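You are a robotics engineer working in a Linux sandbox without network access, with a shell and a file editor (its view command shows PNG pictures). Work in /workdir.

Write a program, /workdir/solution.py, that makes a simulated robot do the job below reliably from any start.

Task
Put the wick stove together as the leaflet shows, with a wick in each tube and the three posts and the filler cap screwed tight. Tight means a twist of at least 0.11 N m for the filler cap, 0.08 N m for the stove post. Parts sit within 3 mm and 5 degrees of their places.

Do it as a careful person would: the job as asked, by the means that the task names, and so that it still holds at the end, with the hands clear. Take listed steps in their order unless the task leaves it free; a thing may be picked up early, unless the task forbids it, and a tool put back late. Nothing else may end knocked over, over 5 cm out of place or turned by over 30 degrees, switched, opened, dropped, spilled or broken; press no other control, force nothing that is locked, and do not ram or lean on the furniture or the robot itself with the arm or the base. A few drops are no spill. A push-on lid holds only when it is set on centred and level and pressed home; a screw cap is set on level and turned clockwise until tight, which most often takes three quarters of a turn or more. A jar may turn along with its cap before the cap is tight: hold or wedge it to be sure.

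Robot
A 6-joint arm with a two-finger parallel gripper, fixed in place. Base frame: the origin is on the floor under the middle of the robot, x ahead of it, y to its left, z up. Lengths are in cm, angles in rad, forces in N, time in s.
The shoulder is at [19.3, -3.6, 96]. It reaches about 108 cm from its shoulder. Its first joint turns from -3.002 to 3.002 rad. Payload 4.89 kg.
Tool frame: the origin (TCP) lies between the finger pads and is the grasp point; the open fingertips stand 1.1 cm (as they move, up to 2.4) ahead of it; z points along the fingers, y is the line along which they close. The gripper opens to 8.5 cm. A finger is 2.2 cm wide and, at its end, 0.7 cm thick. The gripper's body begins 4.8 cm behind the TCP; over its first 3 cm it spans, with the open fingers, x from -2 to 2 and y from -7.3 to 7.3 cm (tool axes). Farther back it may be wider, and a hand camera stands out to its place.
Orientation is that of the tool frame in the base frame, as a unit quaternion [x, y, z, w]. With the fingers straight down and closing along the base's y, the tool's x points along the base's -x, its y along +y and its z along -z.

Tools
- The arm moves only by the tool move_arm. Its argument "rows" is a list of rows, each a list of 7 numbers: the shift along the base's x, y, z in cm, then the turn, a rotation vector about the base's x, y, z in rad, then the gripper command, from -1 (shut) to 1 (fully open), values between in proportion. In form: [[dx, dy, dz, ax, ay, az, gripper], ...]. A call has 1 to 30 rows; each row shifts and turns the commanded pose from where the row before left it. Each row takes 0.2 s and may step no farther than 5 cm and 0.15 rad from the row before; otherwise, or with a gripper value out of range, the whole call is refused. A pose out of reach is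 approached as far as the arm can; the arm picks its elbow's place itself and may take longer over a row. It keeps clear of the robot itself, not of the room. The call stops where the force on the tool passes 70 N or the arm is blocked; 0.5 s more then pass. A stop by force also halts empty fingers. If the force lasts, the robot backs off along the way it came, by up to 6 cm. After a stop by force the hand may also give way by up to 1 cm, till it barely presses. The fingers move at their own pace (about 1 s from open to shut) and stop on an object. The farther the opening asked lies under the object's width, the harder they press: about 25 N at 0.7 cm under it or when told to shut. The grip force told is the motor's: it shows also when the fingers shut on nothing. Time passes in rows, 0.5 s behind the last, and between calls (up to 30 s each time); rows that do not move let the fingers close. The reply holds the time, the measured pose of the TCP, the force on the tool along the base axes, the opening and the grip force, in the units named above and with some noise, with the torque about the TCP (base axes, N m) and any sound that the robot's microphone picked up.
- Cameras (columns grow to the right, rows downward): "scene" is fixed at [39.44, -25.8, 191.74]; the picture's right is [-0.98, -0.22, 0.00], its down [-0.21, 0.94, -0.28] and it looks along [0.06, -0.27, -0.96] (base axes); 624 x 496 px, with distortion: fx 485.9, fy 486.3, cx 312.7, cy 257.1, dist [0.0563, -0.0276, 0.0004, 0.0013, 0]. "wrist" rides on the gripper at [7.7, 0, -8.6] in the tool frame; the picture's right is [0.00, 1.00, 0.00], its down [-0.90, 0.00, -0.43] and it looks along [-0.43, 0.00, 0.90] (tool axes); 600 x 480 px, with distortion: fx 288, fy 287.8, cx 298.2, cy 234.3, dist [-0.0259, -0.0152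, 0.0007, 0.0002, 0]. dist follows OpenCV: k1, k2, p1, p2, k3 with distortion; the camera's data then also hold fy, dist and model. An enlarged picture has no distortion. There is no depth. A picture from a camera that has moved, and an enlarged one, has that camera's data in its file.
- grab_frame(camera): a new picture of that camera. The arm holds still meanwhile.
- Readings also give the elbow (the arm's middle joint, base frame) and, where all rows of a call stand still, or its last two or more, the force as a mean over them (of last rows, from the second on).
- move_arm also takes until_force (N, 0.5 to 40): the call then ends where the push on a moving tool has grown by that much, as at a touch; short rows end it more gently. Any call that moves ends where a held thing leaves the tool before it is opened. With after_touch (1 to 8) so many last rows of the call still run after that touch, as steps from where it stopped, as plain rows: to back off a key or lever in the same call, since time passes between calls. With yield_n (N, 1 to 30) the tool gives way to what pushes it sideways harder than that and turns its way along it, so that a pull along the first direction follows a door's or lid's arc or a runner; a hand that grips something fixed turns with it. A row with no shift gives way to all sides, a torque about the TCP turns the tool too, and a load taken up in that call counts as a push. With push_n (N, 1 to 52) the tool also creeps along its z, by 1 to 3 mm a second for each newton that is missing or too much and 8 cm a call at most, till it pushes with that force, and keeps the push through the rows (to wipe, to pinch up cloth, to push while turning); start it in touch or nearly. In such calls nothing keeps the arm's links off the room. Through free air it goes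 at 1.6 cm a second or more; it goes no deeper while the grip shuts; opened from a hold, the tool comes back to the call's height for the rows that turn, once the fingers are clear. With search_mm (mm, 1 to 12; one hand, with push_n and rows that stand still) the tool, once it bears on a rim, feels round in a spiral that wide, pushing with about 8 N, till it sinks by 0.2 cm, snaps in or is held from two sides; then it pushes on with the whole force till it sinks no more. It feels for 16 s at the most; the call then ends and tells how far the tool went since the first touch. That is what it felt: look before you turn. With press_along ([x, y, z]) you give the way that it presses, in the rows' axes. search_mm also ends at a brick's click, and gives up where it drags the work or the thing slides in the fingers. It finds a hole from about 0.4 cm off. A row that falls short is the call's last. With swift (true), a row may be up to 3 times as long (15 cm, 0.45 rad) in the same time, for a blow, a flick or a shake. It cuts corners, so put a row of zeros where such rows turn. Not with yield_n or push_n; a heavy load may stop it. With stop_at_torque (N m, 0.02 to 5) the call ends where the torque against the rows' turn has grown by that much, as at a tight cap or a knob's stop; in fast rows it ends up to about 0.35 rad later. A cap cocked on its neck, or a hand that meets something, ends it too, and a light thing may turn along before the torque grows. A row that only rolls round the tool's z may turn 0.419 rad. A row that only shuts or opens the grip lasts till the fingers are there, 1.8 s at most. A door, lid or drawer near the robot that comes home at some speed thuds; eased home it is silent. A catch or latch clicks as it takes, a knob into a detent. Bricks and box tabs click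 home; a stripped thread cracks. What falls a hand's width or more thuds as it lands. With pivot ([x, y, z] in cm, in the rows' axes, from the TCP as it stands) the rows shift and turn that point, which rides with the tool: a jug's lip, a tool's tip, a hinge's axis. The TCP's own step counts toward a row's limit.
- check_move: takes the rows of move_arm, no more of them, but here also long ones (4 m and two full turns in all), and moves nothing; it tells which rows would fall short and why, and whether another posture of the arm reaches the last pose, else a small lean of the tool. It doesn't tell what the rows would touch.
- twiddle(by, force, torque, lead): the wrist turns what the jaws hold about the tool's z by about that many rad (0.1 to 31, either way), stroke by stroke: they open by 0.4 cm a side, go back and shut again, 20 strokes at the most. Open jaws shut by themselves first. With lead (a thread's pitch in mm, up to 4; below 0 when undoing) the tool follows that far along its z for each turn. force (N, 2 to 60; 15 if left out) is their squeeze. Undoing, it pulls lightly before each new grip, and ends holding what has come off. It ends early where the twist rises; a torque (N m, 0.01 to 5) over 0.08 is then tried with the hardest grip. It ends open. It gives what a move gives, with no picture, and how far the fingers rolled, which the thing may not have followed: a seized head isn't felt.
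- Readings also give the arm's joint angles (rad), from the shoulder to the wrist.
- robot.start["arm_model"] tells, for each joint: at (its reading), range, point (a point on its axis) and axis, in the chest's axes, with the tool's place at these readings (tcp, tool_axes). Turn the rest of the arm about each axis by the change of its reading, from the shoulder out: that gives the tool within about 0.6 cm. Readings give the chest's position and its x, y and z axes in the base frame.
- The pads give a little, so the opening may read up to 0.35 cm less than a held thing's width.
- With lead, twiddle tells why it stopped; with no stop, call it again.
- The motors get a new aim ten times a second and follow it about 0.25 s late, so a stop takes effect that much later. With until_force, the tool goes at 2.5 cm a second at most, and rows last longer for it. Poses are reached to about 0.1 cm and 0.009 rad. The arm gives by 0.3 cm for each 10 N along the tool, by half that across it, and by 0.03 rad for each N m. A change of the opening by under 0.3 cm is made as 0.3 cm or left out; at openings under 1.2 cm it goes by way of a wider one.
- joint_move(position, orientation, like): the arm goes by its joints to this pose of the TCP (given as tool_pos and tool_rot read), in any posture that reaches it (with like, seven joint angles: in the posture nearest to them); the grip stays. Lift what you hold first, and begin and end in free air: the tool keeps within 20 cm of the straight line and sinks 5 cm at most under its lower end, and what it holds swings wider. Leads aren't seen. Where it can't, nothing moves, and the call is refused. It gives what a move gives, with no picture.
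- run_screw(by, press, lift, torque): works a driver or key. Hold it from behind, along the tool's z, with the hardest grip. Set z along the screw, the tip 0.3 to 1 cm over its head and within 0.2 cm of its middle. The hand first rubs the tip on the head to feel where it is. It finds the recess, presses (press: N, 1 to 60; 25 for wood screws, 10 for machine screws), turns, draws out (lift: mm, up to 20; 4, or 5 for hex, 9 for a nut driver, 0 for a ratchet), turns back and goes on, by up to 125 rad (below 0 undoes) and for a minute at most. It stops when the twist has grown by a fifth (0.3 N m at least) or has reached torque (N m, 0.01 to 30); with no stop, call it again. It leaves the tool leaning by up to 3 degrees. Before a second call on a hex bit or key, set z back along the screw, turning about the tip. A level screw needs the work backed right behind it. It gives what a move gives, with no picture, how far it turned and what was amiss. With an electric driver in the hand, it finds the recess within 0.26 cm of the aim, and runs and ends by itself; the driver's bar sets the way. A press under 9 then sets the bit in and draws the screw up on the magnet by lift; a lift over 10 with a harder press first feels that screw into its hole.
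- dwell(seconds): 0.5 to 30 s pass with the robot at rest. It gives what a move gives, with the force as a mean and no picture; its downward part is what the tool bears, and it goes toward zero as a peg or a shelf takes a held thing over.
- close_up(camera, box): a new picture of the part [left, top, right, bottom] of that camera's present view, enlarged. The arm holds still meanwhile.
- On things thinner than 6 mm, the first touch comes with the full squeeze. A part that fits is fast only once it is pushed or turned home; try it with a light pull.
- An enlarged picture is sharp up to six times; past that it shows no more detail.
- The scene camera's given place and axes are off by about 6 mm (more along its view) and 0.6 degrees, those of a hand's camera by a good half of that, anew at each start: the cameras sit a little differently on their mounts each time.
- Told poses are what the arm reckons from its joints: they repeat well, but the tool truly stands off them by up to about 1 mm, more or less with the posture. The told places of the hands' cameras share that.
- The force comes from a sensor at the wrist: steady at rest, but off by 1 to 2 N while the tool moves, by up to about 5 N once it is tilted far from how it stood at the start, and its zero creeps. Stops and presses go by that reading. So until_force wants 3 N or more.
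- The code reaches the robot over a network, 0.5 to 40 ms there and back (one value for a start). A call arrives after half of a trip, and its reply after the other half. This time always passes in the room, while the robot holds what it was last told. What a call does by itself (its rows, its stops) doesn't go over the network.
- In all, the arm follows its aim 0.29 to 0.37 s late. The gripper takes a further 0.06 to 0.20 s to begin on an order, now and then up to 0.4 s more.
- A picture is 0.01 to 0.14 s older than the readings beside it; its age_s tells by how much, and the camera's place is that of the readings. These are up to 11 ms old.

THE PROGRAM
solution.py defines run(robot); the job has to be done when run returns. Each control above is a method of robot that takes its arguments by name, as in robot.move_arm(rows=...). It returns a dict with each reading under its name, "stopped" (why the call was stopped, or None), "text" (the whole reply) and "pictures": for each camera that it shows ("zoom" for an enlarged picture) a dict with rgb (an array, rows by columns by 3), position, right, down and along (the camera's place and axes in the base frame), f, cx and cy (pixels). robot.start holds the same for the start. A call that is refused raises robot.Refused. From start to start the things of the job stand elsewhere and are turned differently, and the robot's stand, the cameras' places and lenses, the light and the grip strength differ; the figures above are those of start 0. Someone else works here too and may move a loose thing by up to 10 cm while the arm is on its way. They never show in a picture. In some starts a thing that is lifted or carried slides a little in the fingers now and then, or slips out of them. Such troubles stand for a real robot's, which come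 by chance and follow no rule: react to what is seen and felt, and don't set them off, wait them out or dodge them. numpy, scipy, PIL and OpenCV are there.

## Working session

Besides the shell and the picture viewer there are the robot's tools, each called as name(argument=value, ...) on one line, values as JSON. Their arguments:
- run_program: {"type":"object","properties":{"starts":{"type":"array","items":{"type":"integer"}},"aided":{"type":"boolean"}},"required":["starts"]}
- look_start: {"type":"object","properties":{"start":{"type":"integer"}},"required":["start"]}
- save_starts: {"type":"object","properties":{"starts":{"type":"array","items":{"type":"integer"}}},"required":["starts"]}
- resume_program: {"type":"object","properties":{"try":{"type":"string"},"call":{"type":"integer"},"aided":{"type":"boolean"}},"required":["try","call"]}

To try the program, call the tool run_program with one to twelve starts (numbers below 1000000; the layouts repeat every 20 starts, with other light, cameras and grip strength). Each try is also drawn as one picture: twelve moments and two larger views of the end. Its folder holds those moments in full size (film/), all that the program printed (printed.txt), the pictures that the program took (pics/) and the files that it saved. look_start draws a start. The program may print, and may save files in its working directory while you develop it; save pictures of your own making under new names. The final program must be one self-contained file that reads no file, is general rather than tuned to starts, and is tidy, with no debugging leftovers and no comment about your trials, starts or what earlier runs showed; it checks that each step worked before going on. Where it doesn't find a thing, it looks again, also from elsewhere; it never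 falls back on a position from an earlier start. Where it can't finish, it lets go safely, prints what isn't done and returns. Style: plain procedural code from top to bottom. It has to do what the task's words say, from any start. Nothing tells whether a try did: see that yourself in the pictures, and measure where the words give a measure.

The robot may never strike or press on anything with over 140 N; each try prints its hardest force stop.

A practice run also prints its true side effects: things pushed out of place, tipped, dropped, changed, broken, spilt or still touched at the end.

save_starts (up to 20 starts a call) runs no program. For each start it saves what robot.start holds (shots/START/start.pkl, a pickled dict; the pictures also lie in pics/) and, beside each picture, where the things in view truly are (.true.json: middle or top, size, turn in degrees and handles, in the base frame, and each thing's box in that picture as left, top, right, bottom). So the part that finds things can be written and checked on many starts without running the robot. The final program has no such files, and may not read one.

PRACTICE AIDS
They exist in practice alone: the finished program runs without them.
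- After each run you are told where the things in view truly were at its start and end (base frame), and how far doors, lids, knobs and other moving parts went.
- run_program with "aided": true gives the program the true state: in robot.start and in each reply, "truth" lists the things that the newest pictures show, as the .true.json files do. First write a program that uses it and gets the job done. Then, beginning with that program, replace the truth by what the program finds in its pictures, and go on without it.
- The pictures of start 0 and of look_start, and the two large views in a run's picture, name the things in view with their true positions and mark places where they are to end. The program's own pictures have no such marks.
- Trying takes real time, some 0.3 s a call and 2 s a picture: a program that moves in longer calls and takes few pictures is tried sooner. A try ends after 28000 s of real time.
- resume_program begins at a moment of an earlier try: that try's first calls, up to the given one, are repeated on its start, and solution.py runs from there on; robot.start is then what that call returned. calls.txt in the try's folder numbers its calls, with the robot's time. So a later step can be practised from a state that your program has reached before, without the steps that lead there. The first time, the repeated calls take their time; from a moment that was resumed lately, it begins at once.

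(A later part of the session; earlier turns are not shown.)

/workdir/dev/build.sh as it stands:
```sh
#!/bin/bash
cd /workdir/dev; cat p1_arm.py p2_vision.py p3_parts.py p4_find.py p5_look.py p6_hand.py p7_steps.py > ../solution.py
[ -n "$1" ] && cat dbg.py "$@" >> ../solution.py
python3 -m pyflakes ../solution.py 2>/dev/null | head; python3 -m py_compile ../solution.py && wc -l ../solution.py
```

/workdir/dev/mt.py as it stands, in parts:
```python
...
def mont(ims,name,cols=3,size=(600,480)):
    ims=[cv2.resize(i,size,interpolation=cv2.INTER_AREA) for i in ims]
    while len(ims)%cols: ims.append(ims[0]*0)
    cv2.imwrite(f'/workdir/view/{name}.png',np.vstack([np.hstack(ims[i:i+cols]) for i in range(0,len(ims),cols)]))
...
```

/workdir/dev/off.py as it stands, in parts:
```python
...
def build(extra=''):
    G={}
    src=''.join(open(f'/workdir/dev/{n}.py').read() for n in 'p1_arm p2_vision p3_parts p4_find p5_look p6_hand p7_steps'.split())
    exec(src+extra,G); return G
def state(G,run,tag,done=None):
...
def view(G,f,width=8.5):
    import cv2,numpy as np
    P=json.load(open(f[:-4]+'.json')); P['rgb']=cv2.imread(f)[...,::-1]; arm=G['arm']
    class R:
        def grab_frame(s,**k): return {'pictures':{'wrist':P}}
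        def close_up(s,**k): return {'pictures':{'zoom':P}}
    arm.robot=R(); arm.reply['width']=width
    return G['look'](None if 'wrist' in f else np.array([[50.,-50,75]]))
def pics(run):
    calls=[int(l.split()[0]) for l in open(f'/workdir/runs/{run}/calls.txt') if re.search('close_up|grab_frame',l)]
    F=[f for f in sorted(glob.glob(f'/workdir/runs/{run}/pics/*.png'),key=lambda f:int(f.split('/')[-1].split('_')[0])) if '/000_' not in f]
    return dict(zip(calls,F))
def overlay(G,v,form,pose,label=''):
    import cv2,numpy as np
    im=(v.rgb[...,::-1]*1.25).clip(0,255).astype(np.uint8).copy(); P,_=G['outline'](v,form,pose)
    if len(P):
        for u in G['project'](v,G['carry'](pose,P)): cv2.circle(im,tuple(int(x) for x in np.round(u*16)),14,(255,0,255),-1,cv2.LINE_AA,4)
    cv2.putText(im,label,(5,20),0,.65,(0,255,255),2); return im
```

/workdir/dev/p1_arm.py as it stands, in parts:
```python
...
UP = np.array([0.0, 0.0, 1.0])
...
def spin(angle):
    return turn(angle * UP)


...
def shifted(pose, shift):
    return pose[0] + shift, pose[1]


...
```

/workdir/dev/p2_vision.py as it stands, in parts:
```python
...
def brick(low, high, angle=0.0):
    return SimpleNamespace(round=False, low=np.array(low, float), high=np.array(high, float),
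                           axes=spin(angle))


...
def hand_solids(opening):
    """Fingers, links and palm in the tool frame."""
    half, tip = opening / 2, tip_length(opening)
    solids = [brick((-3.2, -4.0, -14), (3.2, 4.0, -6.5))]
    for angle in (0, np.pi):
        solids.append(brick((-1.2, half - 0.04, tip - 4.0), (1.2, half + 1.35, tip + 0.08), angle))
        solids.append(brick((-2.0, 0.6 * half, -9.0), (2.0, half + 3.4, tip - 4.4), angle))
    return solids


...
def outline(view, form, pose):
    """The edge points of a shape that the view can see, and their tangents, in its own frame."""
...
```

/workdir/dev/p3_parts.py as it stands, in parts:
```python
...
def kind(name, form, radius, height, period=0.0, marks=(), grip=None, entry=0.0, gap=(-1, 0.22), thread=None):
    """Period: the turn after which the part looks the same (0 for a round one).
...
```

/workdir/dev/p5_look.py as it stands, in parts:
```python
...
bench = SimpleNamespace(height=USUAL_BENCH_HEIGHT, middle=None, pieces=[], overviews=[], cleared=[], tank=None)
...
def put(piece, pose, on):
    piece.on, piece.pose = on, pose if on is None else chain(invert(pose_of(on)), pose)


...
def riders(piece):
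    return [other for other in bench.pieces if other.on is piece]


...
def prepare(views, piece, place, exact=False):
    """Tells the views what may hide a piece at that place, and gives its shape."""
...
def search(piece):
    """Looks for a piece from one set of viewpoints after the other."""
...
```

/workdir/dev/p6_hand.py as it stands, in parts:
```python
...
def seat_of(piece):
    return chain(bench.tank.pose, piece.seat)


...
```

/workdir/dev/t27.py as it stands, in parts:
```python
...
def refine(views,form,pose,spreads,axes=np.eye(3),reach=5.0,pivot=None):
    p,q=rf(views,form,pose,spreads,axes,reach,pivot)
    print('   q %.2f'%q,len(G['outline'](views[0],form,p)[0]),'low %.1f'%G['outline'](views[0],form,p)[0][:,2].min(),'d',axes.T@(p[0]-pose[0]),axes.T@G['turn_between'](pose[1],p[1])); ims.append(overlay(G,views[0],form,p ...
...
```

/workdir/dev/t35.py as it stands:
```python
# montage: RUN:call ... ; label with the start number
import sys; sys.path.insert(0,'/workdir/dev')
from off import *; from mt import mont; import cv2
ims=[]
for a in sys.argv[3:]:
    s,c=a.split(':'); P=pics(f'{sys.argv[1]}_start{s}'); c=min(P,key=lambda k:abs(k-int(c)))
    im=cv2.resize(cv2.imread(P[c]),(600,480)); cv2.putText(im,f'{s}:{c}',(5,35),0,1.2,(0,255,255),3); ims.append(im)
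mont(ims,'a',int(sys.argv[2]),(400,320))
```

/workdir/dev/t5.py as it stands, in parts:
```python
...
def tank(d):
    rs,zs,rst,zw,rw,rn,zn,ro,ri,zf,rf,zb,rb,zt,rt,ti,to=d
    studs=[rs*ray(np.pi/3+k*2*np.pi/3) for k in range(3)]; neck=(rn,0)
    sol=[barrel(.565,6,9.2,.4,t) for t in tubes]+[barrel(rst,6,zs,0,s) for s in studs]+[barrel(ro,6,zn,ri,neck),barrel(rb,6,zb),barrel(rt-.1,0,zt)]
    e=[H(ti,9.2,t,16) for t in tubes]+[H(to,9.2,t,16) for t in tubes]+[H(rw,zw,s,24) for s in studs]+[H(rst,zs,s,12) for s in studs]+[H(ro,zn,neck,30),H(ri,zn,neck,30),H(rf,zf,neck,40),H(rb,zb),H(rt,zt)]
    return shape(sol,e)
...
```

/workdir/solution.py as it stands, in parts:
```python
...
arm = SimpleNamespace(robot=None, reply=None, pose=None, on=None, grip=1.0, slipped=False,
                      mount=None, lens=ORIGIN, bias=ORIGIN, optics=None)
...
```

```bash
cd /workdir && cat runs/083_start105/log.txt | cut -c1-190 | grep -v move_arm; cat > dev/t36.py <<'E'
import sys; sys.path.insert(0,'/workdir/dev')
from off import *; from mt import mont
import cv2
G=build(); state(G,'083_start105','high'); globals().update({k:G[k] for k in 'bench arm prepare refine outline riders'.split()})
for i,s in enumerate(G['lay_out'].__code__.co_consts[:0]): pass
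P=pics('081_start105'); ims=[]; tank=bench.tank; post=riders(arm)[0]
for c in (500,503,529,532,535,563,566,594,597,662,665):
    v=view(G,P[c],1.47); out=[]
    for exact in (True,False):
        form=prepare([v],tank,tank.pose[0],exact); pose,q=refine([v],form,tank.pose,(0.1,0.1,0.02,0,0,0.005),reach=7.0)
        out.append((round(q,2),len(outline(v,form,pose)[0]),np.round((pose[0]-tank.pose[0])[:2],2)))
        if c in (503,535,665): ims.append(overlay(G,v,form,pose,f'{c} {exact} {q:.2f}'))
    print(c,*out)
mont(ims,'a',2,(700,560))
E
python3 dev/t36.py
```

```text
[40]   fit#1 fit_standing tank q=0.96 n=214 [ 51.14  -57.038  73.029] d [ 0.074 -0.165  0.   ] [ 0.     0.    -0.022] tilt 0.000
[40] PLAN_GRASP post [ 25.881 -68.251  86.757] lean 0.00 roll -0.69
[43]   fit#2 fit_standing post block q=0.91 n=416 [ 25.973 -68.275  73.029] d [-0.058 -0.025  0.   ] [ 0.     0.    -0.002] tilt 0.000
[51]   fit#3 measure_hold post q=0.84 n=118 [ 25.952 -68.232  77.509] d [0.012 0.021 0.004] [ 0.006  0.003 -0.   ] tilt 0.007
[56]   fit#4 measure_hold post q=0.92 n=119 [ 57.192 -62.684  96.087] d [-0.002 -0.012  0.016] [0.001 0.001 0.   ] tilt 0.005
[57]   fit#5 track_tank tank q=1.00 n=48 [ 51.015 -56.988  73.028] d [-0.126  0.05  -0.001] [ 0.     0.    -0.003] tilt 0.000
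[59]   fit#6 measure_hold post q=0.95 n=119 [ 56.962 -62.588  96.162] d [-0.003 -0.003  0.013] [0.    0.001 0.   ] tilt 0.006
[60]   fit#7 track_tank tank q=1.00 n=48 [ 50.998 -56.985  73.028] d [-0.017  0.003 -0.   ] [ 0.     0.    -0.001] tilt 0.000
[60] STATE high call 60 t 914 real 755
[62]   fit#8 measure_hold post q=0.97 n=118 [ 56.836 -62.718  81.178] d [-0.009  0.01  -0.006] [-0.001 -0.001 -0.   ] tilt 0.004
[63]   fit#9 track_tank tank q=0.48 n=93 [ 50.996 -57.038  73.028] d [-0.002 -0.053 -0.   ] [0.    0.    0.001] tilt 0.000
[65]   fit#10 measure_hold post q=0.96 n=118 [ 56.85  -62.698  81.293] d [ 0.01  -0.001  0.004] [0.    0.001 0.   ] tilt 0.003
[66]   fit#11 track_tank tank q=0.48 n=93 [ 51.006 -57.04   73.03 ] d [ 0.01  -0.002  0.002] [ 0.     0.    -0.001] tilt 0.000
500 (1.0, 48, array([ 0.01, -0.  ])) (0.75, 653, array([-0.02,  0.01]))
503 (0.48, 92, array([-0.02, -0.07])) (0.68, 305, array([-0.03, -0.06]))
529 (1.0, 50, array([ 0.02, -0.01])) (0.72, 653, array([-0.01,  0.01]))
532 (1.0, 48, array([0., 0.])) (0.74, 659, array([-0.03,  0.02]))
535 (0.48, 90, array([ 0.01, -0.04])) (0.67, 296, array([ 0.  , -0.03]))
563 (1.0, 48, array([ 0.02, -0.02])) (0.75, 652, array([-0.01, -0.  ]))
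566 (0.45, 82, array([ 0.02, -0.06])) (0.71, 285, array([ 0.01, -0.05]))
594 (1.0, 49, array([0.02, 0.  ])) (0.76, 652, array([-0.01,  0.02]))
597 (0.48, 83, array([ 0.01, -0.06])) (0.69, 291, array([ 0.01, -0.06]))
662 (0.98, 42, array([ 0.02, -0.02])) (0.77, 588, array([-0.01, -0.02]))
665 (0.94, 32, array([-0.01, -0.05])) (0.78, 198, array([-0.02, -0.06]))
```

View /workdir/view/a.png

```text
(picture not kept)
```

```bash
cd /workdir; cat > dev/t37.py <<'E'
import sys; sys.path.insert(0,'/workdir/dev')
from off import *; from mt import mont
import cv2
G=build(); state(G,'083_start105','high'); arm=G['arm']
P=pics('081_start105'); ims=[]
for c,w in ((503,1.47),(665,1.47),(641,8.5),(418,8.5)):
    v=view(G,P[c],w); im=cv2.imread(P[c]); im=(im*1.8).clip(0,255).astype(np.uint8)
    for (x,z),col in (((2,-4.8),(0,0,255)),((-2,-4.8),(0,255,255)),((3.2,-6.5),(255,0,255)),((-3.2,-6.5),(255,255,0)),((2,-5.5),(0,255,0))):
        for u in G['project'](v,G['carry'](arm.pose,[(x,y,z) for y in np.linspace(-2,2,30)])): cv2.circle(im,tuple(int(k) for k in np.clip(u,-9,999)),1,col,-1)
    ims.append(im)
mont(ims,'a',2,(750,600))
E
python3 dev/t37.py
```

```text
(no output)
```

View /workdir/view/a.png

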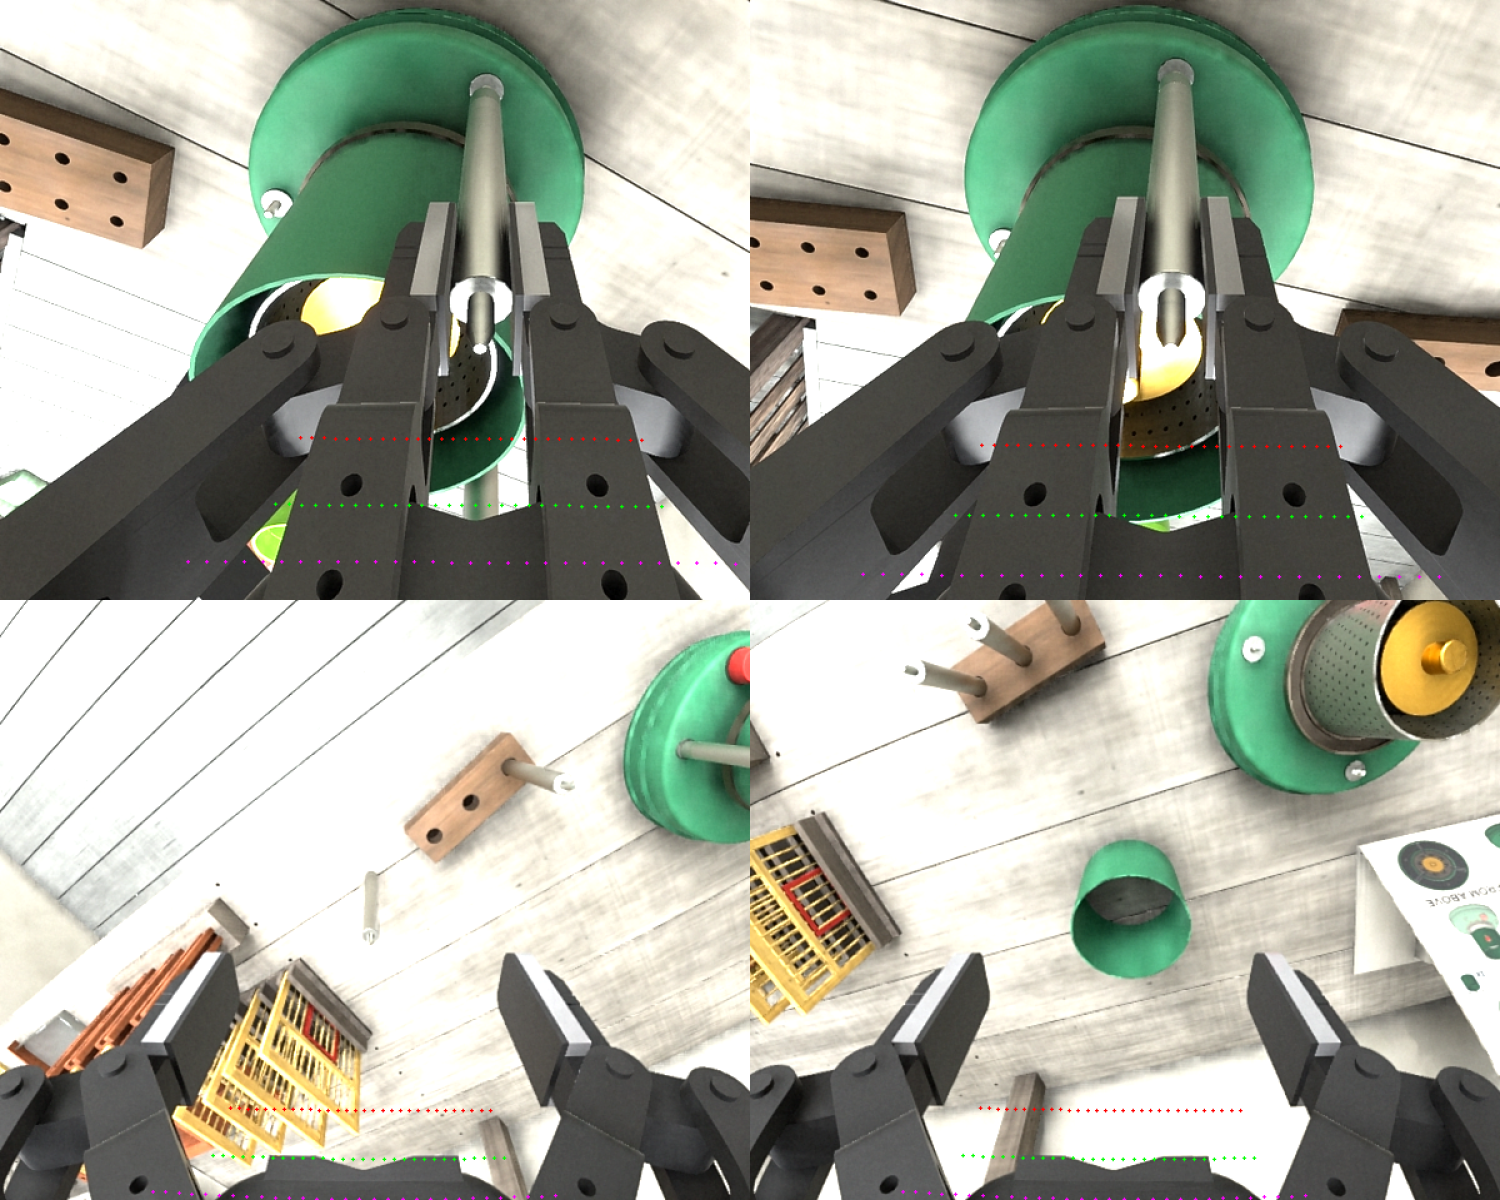

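```bash
cd /workdir && python3 - <<'E'
f='/workdir/dev/p2_vision.py'
import glob
for f in glob.glob('/workdir/dev/p[1-7]_*.py'):
    s=open(f).read(); a="    solids = [brick((-3.2, -4.0, -14), (3.2, 4.0, -6.5))]\n"
    if a in s:
        open(f,'w').write(s.replace(a,"    solids = [brick((-3.2, -4.0, -14), (3.2, 4.0, -6.5)), brick((-2.0, -2.5, -9.0), (2.0, 2.5, -5.4))]\n")); print(f)
E
python3 dev/t36.py; cat > dev/t38.py <<'E'
# where the camera was at each picture: tells the steps apart
import sys; sys.path.insert(0,'/workdir/dev')
from off import *
for s in sys.argv[2:]:
    s,a,b=s.split(':'); P=pics(f'{sys.argv[1]}_start{s}'); out=[]; last=None
    for c,f in P.items():
        if int(a)<=c<=int(b):
            p=np.array(json.load(open(f[:-4]+'.json'))['position'])
            if last is None or np.linalg.norm(p[:2]-last[:2])>9: out.append(f'| {c}({p[0]:.0f},{p[1]:.0f})')
            else: out.append(str(c))
            last=p
    print(s,*out)
E
python3 dev/t38.py 081 104:64:635 106:340:470
```

```text
/workdir/dev/p2_vision.py
500 (1.0, 48, array([ 0.01, -0.  ])) (0.75, 653, array([-0.02,  0.01]))
503 (0.98, 42, array([-0.02, -0.07])) (0.81, 253, array([-0.03, -0.06]))
529 (1.0, 50, array([ 0.02, -0.01])) (0.72, 653, array([-0.01,  0.01]))
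532 (1.0, 48, array([0., 0.])) (0.74, 659, array([-0.03,  0.02]))
535 (0.98, 41, array([ 0.01, -0.04])) (0.79, 247, array([ 0.  , -0.03]))
563 (1.0, 48, array([ 0.02, -0.02])) (0.75, 652, array([-0.01, -0.  ]))
566 (0.92, 38, array([ 0.02, -0.05])) (0.82, 242, array([ 0.01, -0.05]))
594 (1.0, 49, array([0.02, 0.  ])) (0.76, 652, array([-0.01,  0.02]))
597 (0.92, 39, array([ 0.01, -0.06])) (0.81, 247, array([ 0.01, -0.06]))
662 (0.98, 42, array([ 0.02, -0.02])) (0.77, 588, array([-0.01, -0.02]))
665 (0.94, 32, array([-0.01, -0.05])) (0.79, 185, array([-0.02, -0.06]))
104 | 66(44,-45) 67 | 71(68,-41) 79 | 84(48,-55) 85 87 88 91 95 96 | 100(62,-28) 105 | 110(48,-48) 111 113 114 117 121 122 | 126(52,-36) 133 | 138(49,-51) 139 141 142 145 149 150 | 154(57,-33) 162 | 167(47,-58) 168 170 171 | 175(57,-33) | 182(55,-54) | 185(57,-33) 190 | 195(47,-58) 196 198 199 202 206 207 | 211(55,-34) 217 | 222(51,-56) 223 225 226 229 233 234 | 238(61,-36) 244 | 249(52,-59) 250 252 253 256 260 261 | 265(59,-33) 270 | 275(56,-61) 276 278 279 282 286 287 | 291(62,-26) 297 | 302(55,-45) 303 305 306 309 313 314 | 318(62,-20) 326 | 331(54,-45) 332 334 335 338 342 343 | 347(70,-20) 354 | 359(56,-48) 360 362 363 366 370 371 | 375(24,-70) 380 387 394 | 399(60,-49) 400 402 403 406 410 411 | 415(50,-65) 423 | 428(64,-51) 429 431 432 439 444 445 | 449(39,-79) 457 | 462(66,-49) 463 465 466 473 478 479 | 483(31,-61) 491 496 | 499(55,-54) | 502(31,-61) 509 | 514(41,-61) 515 517 518 522 | 531(51,-51) 532 | 536(37,-56) 541 | 546(54,-58) 547 549 550 554 | 563(69,-58) 564 | 568(30,-64) 576 | 582(62,-40) 583 585 586 592 593 597 605 606 | 610(81,-36) 616 | 622(61,-47) 623 625 626 629 633 634
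106 | 341(50,-50) 342 345 349 350 | 354(51,-70) 362 | 367(41,-57) 368 370 371 374 378 379 | 383(25,-71) 388 | 393(43,-65) 394 396 397 404 409 410 | 414(27,-79) 422 426 | 433(47,-56) | 436(27,-79) 437 | 440(18,-70) | 442(4,-85) | 444(37,-79) | 447(28,-84) 452 | 457(58,-51) 458 460 461 468
```

```bash
cd /workdir && python3 dev/t35.py 081 5 104:162 104:167 104:168 104:170 104:171 104:175 104:380 104:387 104:394 104:491 104:496 104:509 106:414 106:422 106:426 109:491 109:494 109:503 109:504 109:537; sed -n 488,504p runs/081_start109/calls.txt | tr '\n' ';'
```

```text
488 907.1 s close_up;489 907.1 s close_up;490 908.2 s move_arm;491 911.5 s move_arm;492 913.1 s move_arm;493 913.1 s close_up;494 914.6 s move_arm;495 916.3 s move_arm;496 917.1 s move_arm;497 918.0 s move_arm;498 981.7 s twiddle;499 1062.8 s twiddle;500 1137.9 s twiddle;501 1139.5 s move_arm;502 1140.4 s move_arm;503 1140.4 s close_up;504 1140.6 s close_up;
```

View /workdir/view/a.png

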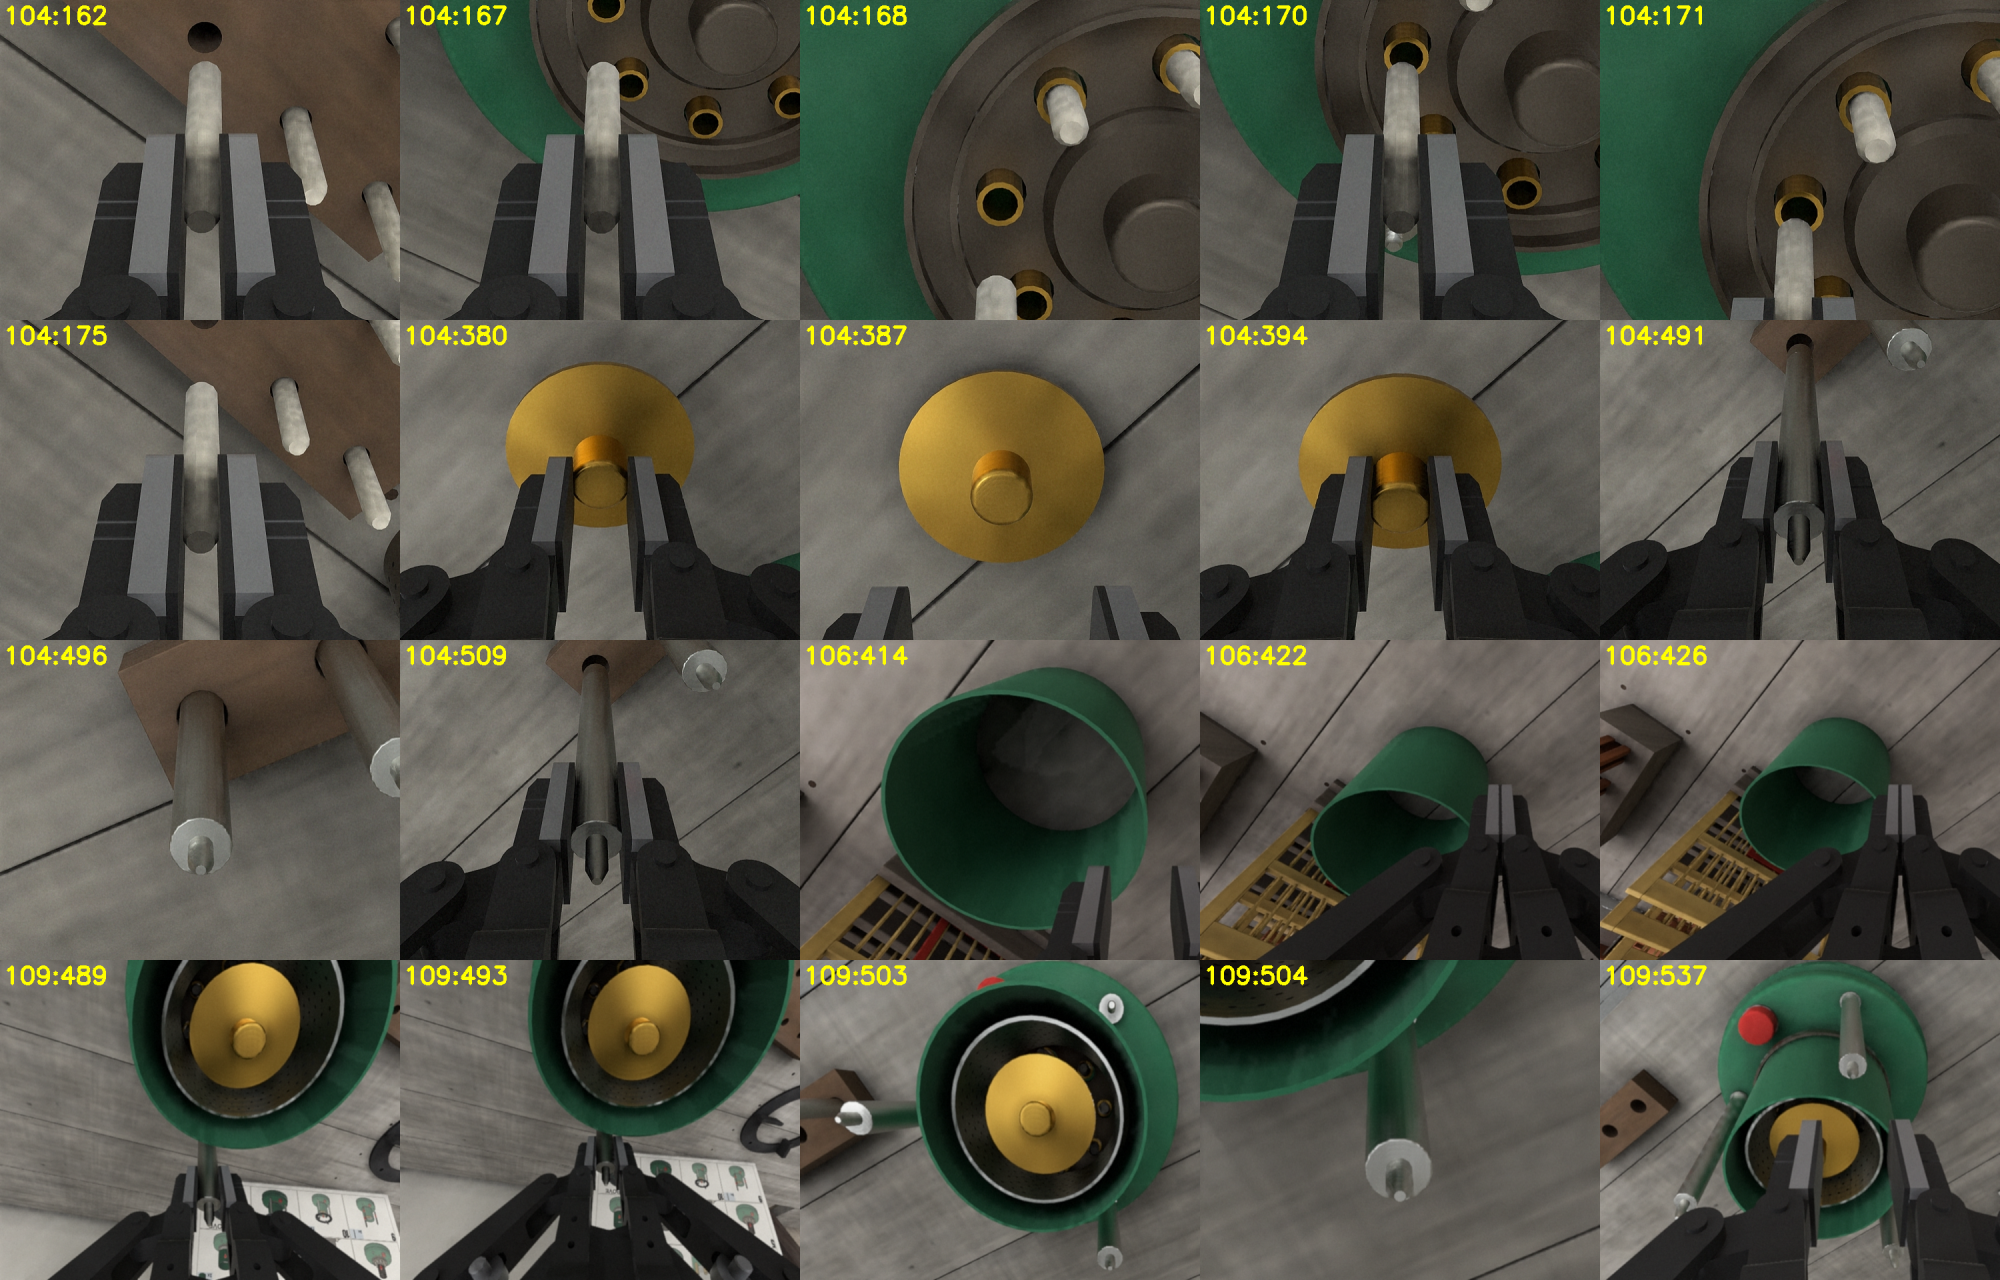

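```bash
cd /workdir && cat > dev/t39.py <<'E'
import sys; sys.path.insert(0,'/workdir/dev')
from off import *; from mt import mont
import cv2
G=build(); state(G,'082_start104','survey',4); globals().update({k:G[k] for k in 'bench arm prepare refine outline riders put seat_of shifted UP'.split()})
P=pics('081_start104'); ims=[]; tank=bench.tank
wick=[p for p in bench.pieces if p.kind is G['WICK']][2]
for c,lift in ((168,7.6),(171,3.9),(196,7.6),(199,3.9)):
    v=view(G,P[c],.75); out=[]; put(wick,shifted(seat_of(wick),lift*UP),arm)
    for exact in (True,False):
        form=prepare([v],tank,tank.pose[0],exact); pose,q=refine([v],form,tank.pose,(0.1,0.1,0.02,0,0,0.005),reach=7.0)
        out.append((round(q,2),len(outline(v,form,pose)[0]),np.round((pose[0]-tank.pose[0])[:2],2)))
        if exact: ims.append(overlay(G,v,form,pose,f'{c} {exact} {q:.2f}')); tank.pose=pose
    print(c,*out)
mont(ims,'a',2,(750,600))
E
python3 dev/t39.py; python3 dev/sm.py 068 | grep twiddle;  python3 dev/sm.py 055 | grep twiddle
python3 - <<'E'
import glob,re,numpy as np,collections
Q=collections.defaultdict(list)
for d in glob.glob('/workdir/runs/055_*')+glob.glob('/workdir/runs/068_*'):
    step=''
    for l in open(d+'/log.txt'):
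        m=re.search(r'STEP \d+ (.*)',l)
        if m: step=m.group(1)
        m=re.search(r'fit#\d+ (track_tank) (.*) q=(\S+) n=(\d+)',l)
        if m and int(m.group(4))>40: Q[step].append(float(m.group(3)))
for k,v in Q.items(): print(k,len(v),np.percentile(v,[0,1,5,50]).round(2))
E
```

```text
168 (0.66, 183, array([0.04, 0.01])) (0.79, 560, array([0.01, 0.02]))
171 (0.52, 132, array([ 0., -0.])) (0.79, 453, array([0.01, 0.01]))
196 (0.62, 171, array([0.02, 0.  ])) (0.78, 549, array([-0.03,  0.  ]))
199 (0.68, 129, array([0.02, 0.01])) (0.78, 452, array([-0.02,  0.01]))
 twiddle 12.27T 18.62T 15.88 2.269T 17.97 0.698T
 twiddle 11.79T 18.51T 18.67 0.017T 17.10 1.431T
 twiddle 12.42T 19.02 3.334T 20.00 1.292T 17.27 1.536T
 twiddle 12.16T 18.67T 18.76T 17.27 1.449T
 twiddle 12.07T 18.71T 17.97 0.663T 17.27 1.361T
 twiddle 12.27T 18.60T 15.70 2.234T 17.45 3.159T
 twiddle 12.25T 18.72T 15.88 2.217T 17.10 1.379T
 twiddle 11.79T
 twiddle 12.13T 18.25T 15.70 2.251T 17.97 0.681T
 twiddle 12.14T 18.78T 18.85 0.017T 17.27 1.623T
 twiddle 12.51T 19.54 0.017T 15.88 2.251T 17.62 3.159T
 twiddle 12.11T 18.51T 18.76T 17.80 0.698T
 twiddle 12.58T 20.00 3.351T 15.88 2.199T 17.62 3.159T
 twiddle 12.30T 18.58T 18.83T 17.80 0.681T
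 twiddle 12.27T 18.78T 18.32 0.332T 17.80 0.681T
 twiddle 12.63T 18.86T 15.88 6.493T 17.97 4.398T
 twiddle 12.25T 19.75 0.559T 15.88 3.56T 17.97 0.681T
 twiddle 12.27T 18.53T 18.67 0.0T 17.27 1.379T
 twiddle 12.58T 18.43T 18.74T 16.93 1.937T
 twiddle 12.82T 18.27T 15.70 2.199T 17.97 0.663T
 twiddle 12.28T 18.76T 18.32 0.332T 17.27 1.414T
 twiddle 12.53T 18.85T 15.53 3.159T 17.45 1.484T
 twiddle 12.44T 18.48T 16.05 2.251T 17.45 3.159T
 twiddle 12.09T 18.46T 18.67 0.14T 17.10 1.379T
filler cap 100 [0.29 0.29 0.81 0.95]
burner plate 96 [0.83 0.83 0.86 0.95]
wick 752 [0.54 0.6  0.66 0.84]
narrow chimney 92 [0.69 0.69 0.72 0.81]
flame spreader 92 [0.71 0.72 0.74 0.83]
middle chimney 92 [0.69 0.69 0.74 0.84]
green jacket 93 [0.66 0.71 0.74 0.9 ]
post 289 [0.28 0.45 0.57 0.83]
pan ring 93 [0.5  0.51 0.54 0.69]
```

View /workdir/view/a.png

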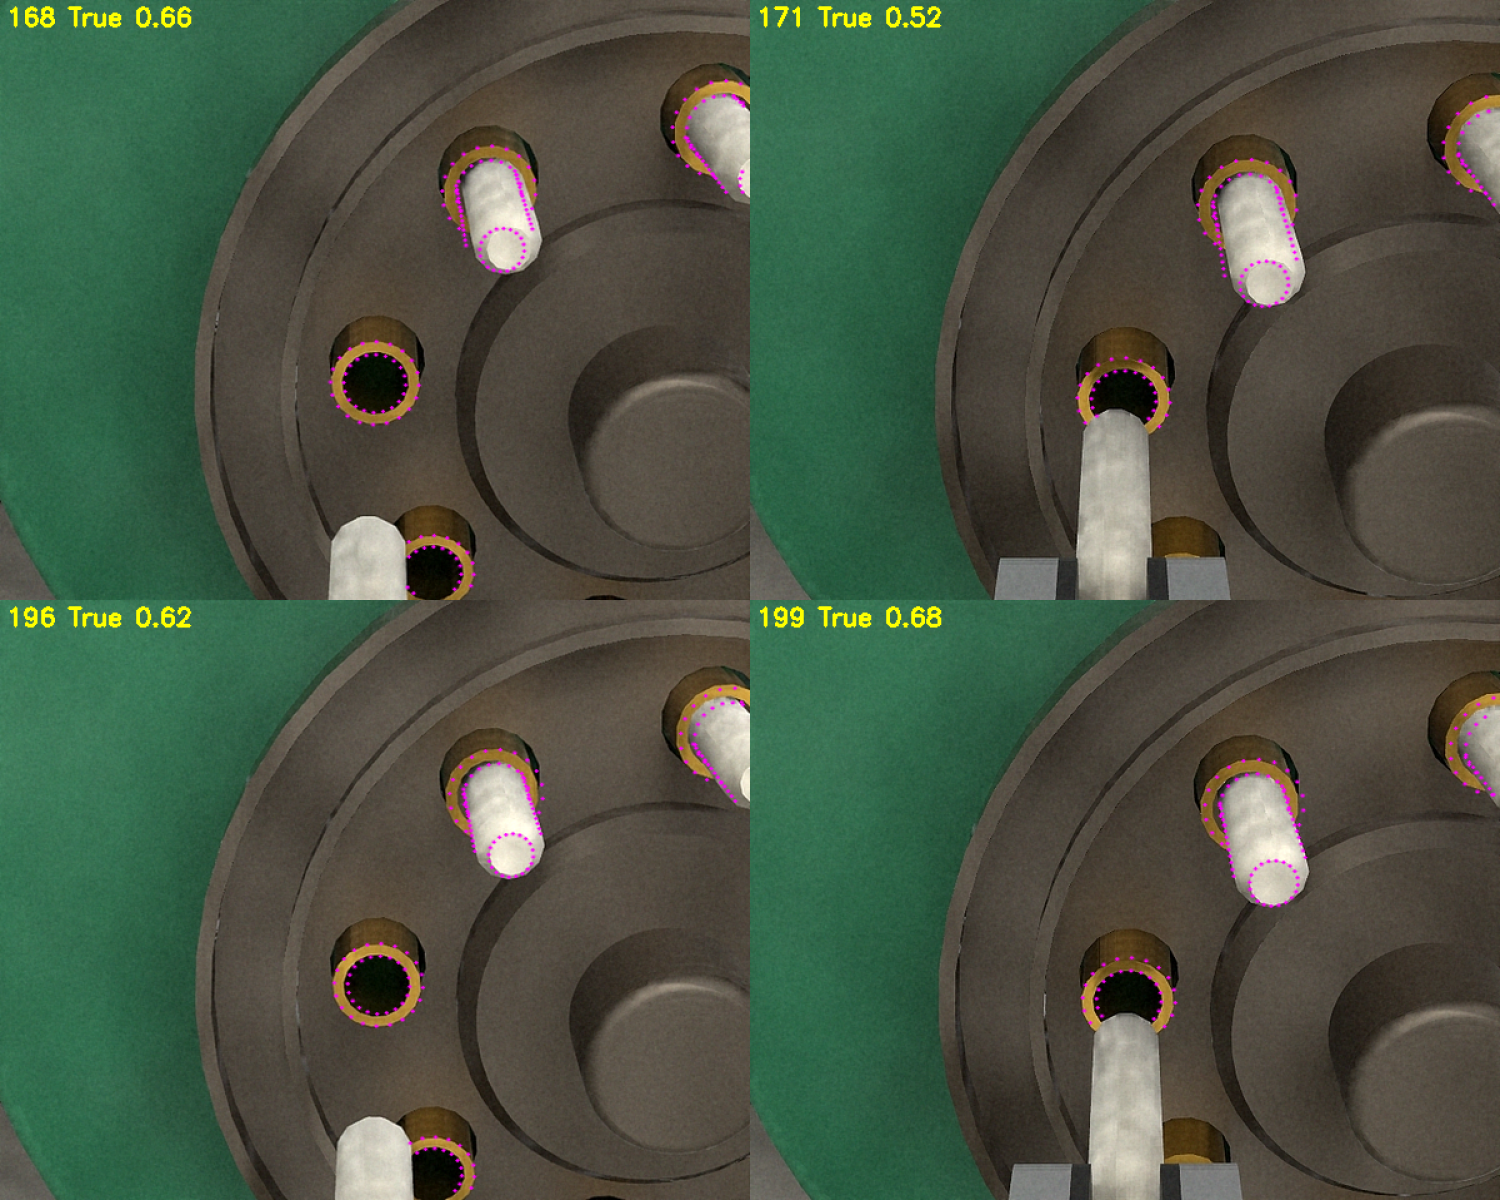

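```bash
cd /workdir && cat > dev/e81.py <<'E'
def run(robot):
    for k in range(4):
        r=robot.twiddle(by=20.,force=20,torque=.125,lead=1.0)
        print(k,r['clock'],r['fingers rolled'],r['stopped'],r['tool_pos'],r['ft_force'],r['wrist_torque'],[l for l in r['text'].split('\n') if not l.startswith(('clock','tool_','ft_','wrist_','width','finger_','joint','elbow','chest'))])
        robot.grab_frame(camera='wrist'); t=robot.dwell(seconds=.5)
        print([(x['centre'],x['yaw'],x['tilt']) for x in t.get('truth',[]) if 'post' in x['name'] or 'tank' in x['name']])
        if r['stopped']: break
E
dev/build.sh e81.py; grep -B1 twiddle runs/081_start109/calls.txt | tr '\n' ';'
cat > dev/t40.py <<'E'
import sys; sys.path.insert(0,'/workdir/dev')
from off import *; from mt import mont
G=build(); globals().update({k:G[k] for k in 'bench arm prepare refine outline riders put seat_of shifted UP spin level_sweep'.split()})
P=pics('081_start104'); ims=[]
for c,done,w in ((88,1,2.35),(171,4,.75),(335,9,.75),(403,11,1.8),(466,13,.25),(518,14,1.47),(550,15,1.47),(586,16,1.47),(626,17,5.0)):
    bench.pieces[:]=[]; steps=G['lay_out'](); i=[p is steps[done] for p in bench.pieces].index(True)
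    state(G,'082_start104','survey',done); piece=bench.pieces[i]; tank=bench.tank
    v=view(G,P[c],w); put(piece,shifted(seat_of(piece),(piece.kind.entry+.7)*UP),arm)
    f=prepare([v],tank,tank.pose[0],True); true=refine([v],f,tank.pose,(0.1,0.1,0.02,0,0,0.02),reach=7.0)[0]; out=[]
    for a,d in ((0,0),(.04,0),(.08,0),(-.15,0),(.4,0),(0,.4),(0,1)):
        r=[]
        for exact in (True,False):
            tank.pose=(true[0]+[d,0,0],spin(a)@true[1]); form=prepare([v],tank,tank.pose[0],exact); pose,q=refine([v],form,tank.pose,(0.1,0.1,0.02,0,0,0.005),reach=7.0)
            r.append('%.2f'%q); n=len(outline(v,form,pose)[0]) if exact else n
            if exact: e=np.linalg.norm(G['carry'](pose,[8,0,0])-G['carry'](true,[8,0,0]))
            if exact and a==d==0 and done>=15: ims.append(overlay(G,v,form,pose,str(c)))
        out.append('/'.join(r)+'(%.1f)'%e)
    print(c,piece.kind.name[:6],n,*out)
mont(ims,'a',3,(650,520))
E
python3 dev/t40.py
```

```text
1678 ../solution.py
61 107.1 s move_arm;62 170.8 s twiddle;--;466 802.1 s move_arm;467 873.9 s twiddle;--;497 918.0 s move_arm;498 981.7 s twiddle;499 1062.8 s twiddle;500 1137.9 s twiddle;--;532 1183.1 s move_arm;533 1246.2 s twiddle;534 1321.2 s twiddle;88 burner 116 0.92/0.92(0.0) 0.70/0.70(0.0) 0.38/0.38(0.5) 0.14/0.14(1.3) 0.19/0.19(3.3) 0.42/0.42(0.2) 0.21/0.21(1.0)
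171 wick 113 0.50/0.79(0.1) 0.32/0.66(0.3) 0.36/0.69(0.6) 0.31/0.65(1.2) 0.17/0.58(3.2) 0.27/0.32(0.4) 0.20/0.22(1.0)
335 wick 224 0.67/0.81(0.0) 0.33/0.65(0.3) 0.40/0.63(0.6) 0.25/0.55(1.2) 0.22/0.53(3.2) 0.28/0.29(0.4) 0.25/0.27(1.0)
403 flame  496 0.85/0.88(0.0) 0.85/0.87(0.0) 0.30/0.60(0.5) 0.27/0.56(1.1) 0.20/0.55(3.2) 0.31/0.42(0.3) 0.28/0.33(0.9)
466 green  103 0.87/0.62(0.0) 0.87/0.72(0.0) 0.18/0.58(0.7) 0.14/0.57(1.1) 0.28/0.64(3.3) 0.44/0.45(0.3) 0.29/0.40(0.9)
518 post 130 0.88/0.62(0.0) 0.73/0.68(0.0) 0.44/0.61(0.3) 0.42/0.60(1.0) 0.20/0.55(3.0) 0.88/0.66(0.0) 0.27/0.33(1.0)
550 post 2 0.00/0.78(0.0) 0.00/0.77(0.3) 0.00/0.76(0.6) 0.00/0.78(1.2) 0.08/0.72(3.2) 0.00/0.48(0.4) 0.00/0.33(1.0)
586 post 159 0.86/0.67(0.0) 0.89/0.67(0.0) 0.59/0.58(0.1) 0.41/0.62(1.2) 0.18/0.50(3.0) 0.86/0.70(0.0) 0.31/0.37(0.9)
626 pan ri 119 0.72/0.60(0.0) 0.27/0.52(0.3) 0.20/0.53(0.6) 0.38/0.55(1.1) 0.19/0.55(3.1) 0.35/0.60(0.4) 0.23/0.36(1.1)
```

resume_program(try="081_start109", call=497, aided=true)

```text
start 109: the program ran to its end; ended at 1005 s after 6 calls; force stops 0; side effects: none; picture: runs/084_start109/film.png
truly, at the start (base frame, cm): stove tank middle [58.8, -58.6, 77.6], turned -132.0 degrees; burner plate middle [80.2, -46.9, 74.4], turned -128.0 degrees; stiff wick middle [73.1, -32.0, 76.3], turned -143.0 degrees; stiff wick middle [70.3, -34.2, 76.3], turned -143.0 degrees; stiff wick middle [67.4, -36.4, 76.3], turned -143.0 degrees; stiff wick middle [64.5, -38.6, 76.3], turned -143.0 degrees; stiff wick middle [75.4, -35.0, 76.3], turned -143.0 degrees; stiff wick middle [72.6, -37.2, 76.3], turned -143.0 degrees; stiff wick middle [69.7, -39.4, 76.3], turned -143.0 degrees; stiff wick middle [66.8, -41.6, 76.3], turned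 -143.0 degrees; narrow chimney middle [78.4, -24.4, 76.5], turned 145.0 degrees; middle chimney middle [44.3, -73.9, 77.4], turned -150.0 degrees; green jacket middle [39.4, -93.4, 78.3], turned -103.0 degrees; flame spreader middle [26.5, -83.9, 74.5], turned -132.0 degrees; pan ring middle [94.2, -33.4, 74.2], turned -41.0 degrees; filler cap middle [33.8, -61.8, 73.8], turned 39.0 degrees
truly, at the end (base frame, cm): stove tank middle [58.8, -58.5, 77.6], turned -132.0 degrees; burner plate middle [58.9, -58.6, 82.4], turned 137.0 degrees; narrow chimney middle [58.8, -58.5, 84.9], turned 163.0 degrees; middle chimney middle [58.8, -58.5, 85.8], turned -162.0 degrees; green jacket middle [58.9, -58.6, 86.7], turned -11.0 degrees; flame spreader middle [58.7, -58.5, 89.1], turned -146.0 degrees; pan ring middle [94.2, -33.4, 74.2], turned -41.0 degrees; filler cap middle [52.9, -53.2, 80.1], turned -4.0 degrees; stove post middle [39.3, -64.9, 80.9], turned -135.0 degrees; stove post middle [64.9, -64.0, 86.7], turned -49.0 degrees; stove post middle [51.0, -61.0, 86.7], turned 27.0 degrees; wick block middle [70.0, -36.8, 74.3], turned -143.0 degrees; post block middle [35.8, -68.4, 74.4], turned -135.0 degrees; leaflet middle [102.1, -62.7, 86.3], turned -125.0 degrees
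0 982.2 18.85 None [64.9, -64.0, 93.91] [-1.0, 0.2, 0.2] [-0.01, -0.14, 0.01] ['mean force: [-1.07, 0.12, 0.04]', 'fingers rolled: 18.85', 'strokes: 7']
[([58.8, -58.5, 77.6], -132.0, 0)]
1 1004.3 0.279 the twist at the wrist rose to the torque asked for [64.87, -63.97, 93.93] [-1.2, 0.1, 0.0] [0.01, -0.18, 0.0] ['mean force: [-1.21, 0.1, -0.02]', 'fingers rolled: 0.279', 'strokes: 2', 'stopped: the twist at the wrist rose to the torque asked for']
[([58.8, -58.5, 77.6], -132.0, 0)]
```

View /workdir/view/a.png

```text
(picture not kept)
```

```bash
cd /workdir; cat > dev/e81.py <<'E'
def run(robot):
    for k in range(4):
        r=robot.twiddle(by=20.,force=20,torque=.125,lead=1.0)
        print(k,r['clock'],r['fingers rolled'],r['stopped'],r['tool_pos'],r['wrist_torque'],r.get('strokes'))
        if r['stopped']: break
E
dev/build.sh e81.py
```

```text
1676 ../solution.py
```

resume_program(try="081_start109", call=497, aided=true)

```text
start 109: the program ran to its end; ended at 1003 s after 2 calls; force stops 0; side effects: none; picture: runs/085_start109/film.png
truly, at the start (base frame, cm): stove tank middle [58.8, -58.6, 77.6], turned -132.0 degrees; burner plate middle [80.2, -46.9, 74.4], turned -128.0 degrees; stiff wick middle [73.1, -32.0, 76.3], turned -143.0 degrees; stiff wick middle [70.3, -34.2, 76.3], turned -143.0 degrees; stiff wick middle [67.4, -36.4, 76.3], turned -143.0 degrees; stiff wick middle [64.5, -38.6, 76.3], turned -143.0 degrees; stiff wick middle [75.4, -35.0, 76.3], turned -143.0 degrees; stiff wick middle [72.6, -37.2, 76.3], turned -143.0 degrees; stiff wick middle [69.7, -39.4, 76.3], turned -143.0 degrees; stiff wick middle [66.8, -41.6, 76.3], turned -143.0 degrees; narrow chimney middle [78.4, -24.4, 76.5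], turned 145.0 degrees; middle chimney middle [44.3, -73.9, 77.4], turned -150.0 degrees; green jacket middle [39.4, -93.4, 78.3], turned -103.0 degrees; flame spreader middle [26.5, -83.9, 74.5], turned -132.0 degrees; pan ring middle [94.2, -33.4, 74.2], turned -41.0 degrees; filler cap middle [33.8, -61.8, 73.8], turned 39.0 degrees
truly, at the end (base frame, cm): stove tank middle [58.8, -58.5, 77.6], turned -132.0 degrees; burner plate middle [58.9, -58.6, 82.4], turned 137.0 degrees; narrow chimney middle [58.8, -58.5, 84.9], turned 163.0 degrees; middle chimney middle [58.8, -58.5, 85.8], turned -162.0 degrees; green jacket middle [58.9, -58.6, 86.7], turned -11.0 degrees; flame spreader middle [58.7, -58.5, 89.1], turned -146.0 degrees; pan ring middle [94.2, -33.4, 74.2], turned -41.0 degrees; filler cap middle [52.9, -53.2, 80.1], turned -4.0 degrees; stove post middle [39.3, -64.9, 80.9], turned -135.0 degrees; stove post middle [64.9, -64.0, 86.7], turned -48.0 degrees; stove post middle [51.0, -61.0, 86.7], turned 27.0 degrees; wick block middle [70.0, -36.8, 74.3], turned -143.0 degrees; post block middle [35.8, -68.4, 74.4], turned -135.0 degrees; leaflet middle [102.1, -62.7, 86.3], turned -125.0 degrees
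0 982.2 18.85 None [64.9, -64.0, 93.91] [-0.01, -0.14, 0.01] 7
1 1003.4 0.367 the twist at the wrist rose to the torque asked for [64.91, -64.02, 93.94] [0.05, -0.17, 0.0] 2
```

```bash
cd /workdir && cat > dev/e81.py <<'E'
def run(robot):
    last=0
    for by,force,torque in ((18.3,20,.125),(20,20,.125),(9,20,.125),(9,20,.125),(9,40,.125),(9,20,.15),(9,20,.18),(9,20,.22)):
        r=robot.twiddle(by=float(by),force=force,torque=torque,lead=1.0)
        robot.grab_frame(camera='wrist'); robot.grab_frame(camera='scene'); t=robot.dwell(seconds=.5)
        print(force,torque,round(r['clock']-last),r['fingers rolled'],r['stopped'],r.get('strokes'),[x['yaw'] for x in t.get('truth',[]) if 'post' in x['name'] and x['centre'][0]>60]); last=t['clock']
E
dev/build.sh e81.py
```

```text
1677 ../solution.py
```

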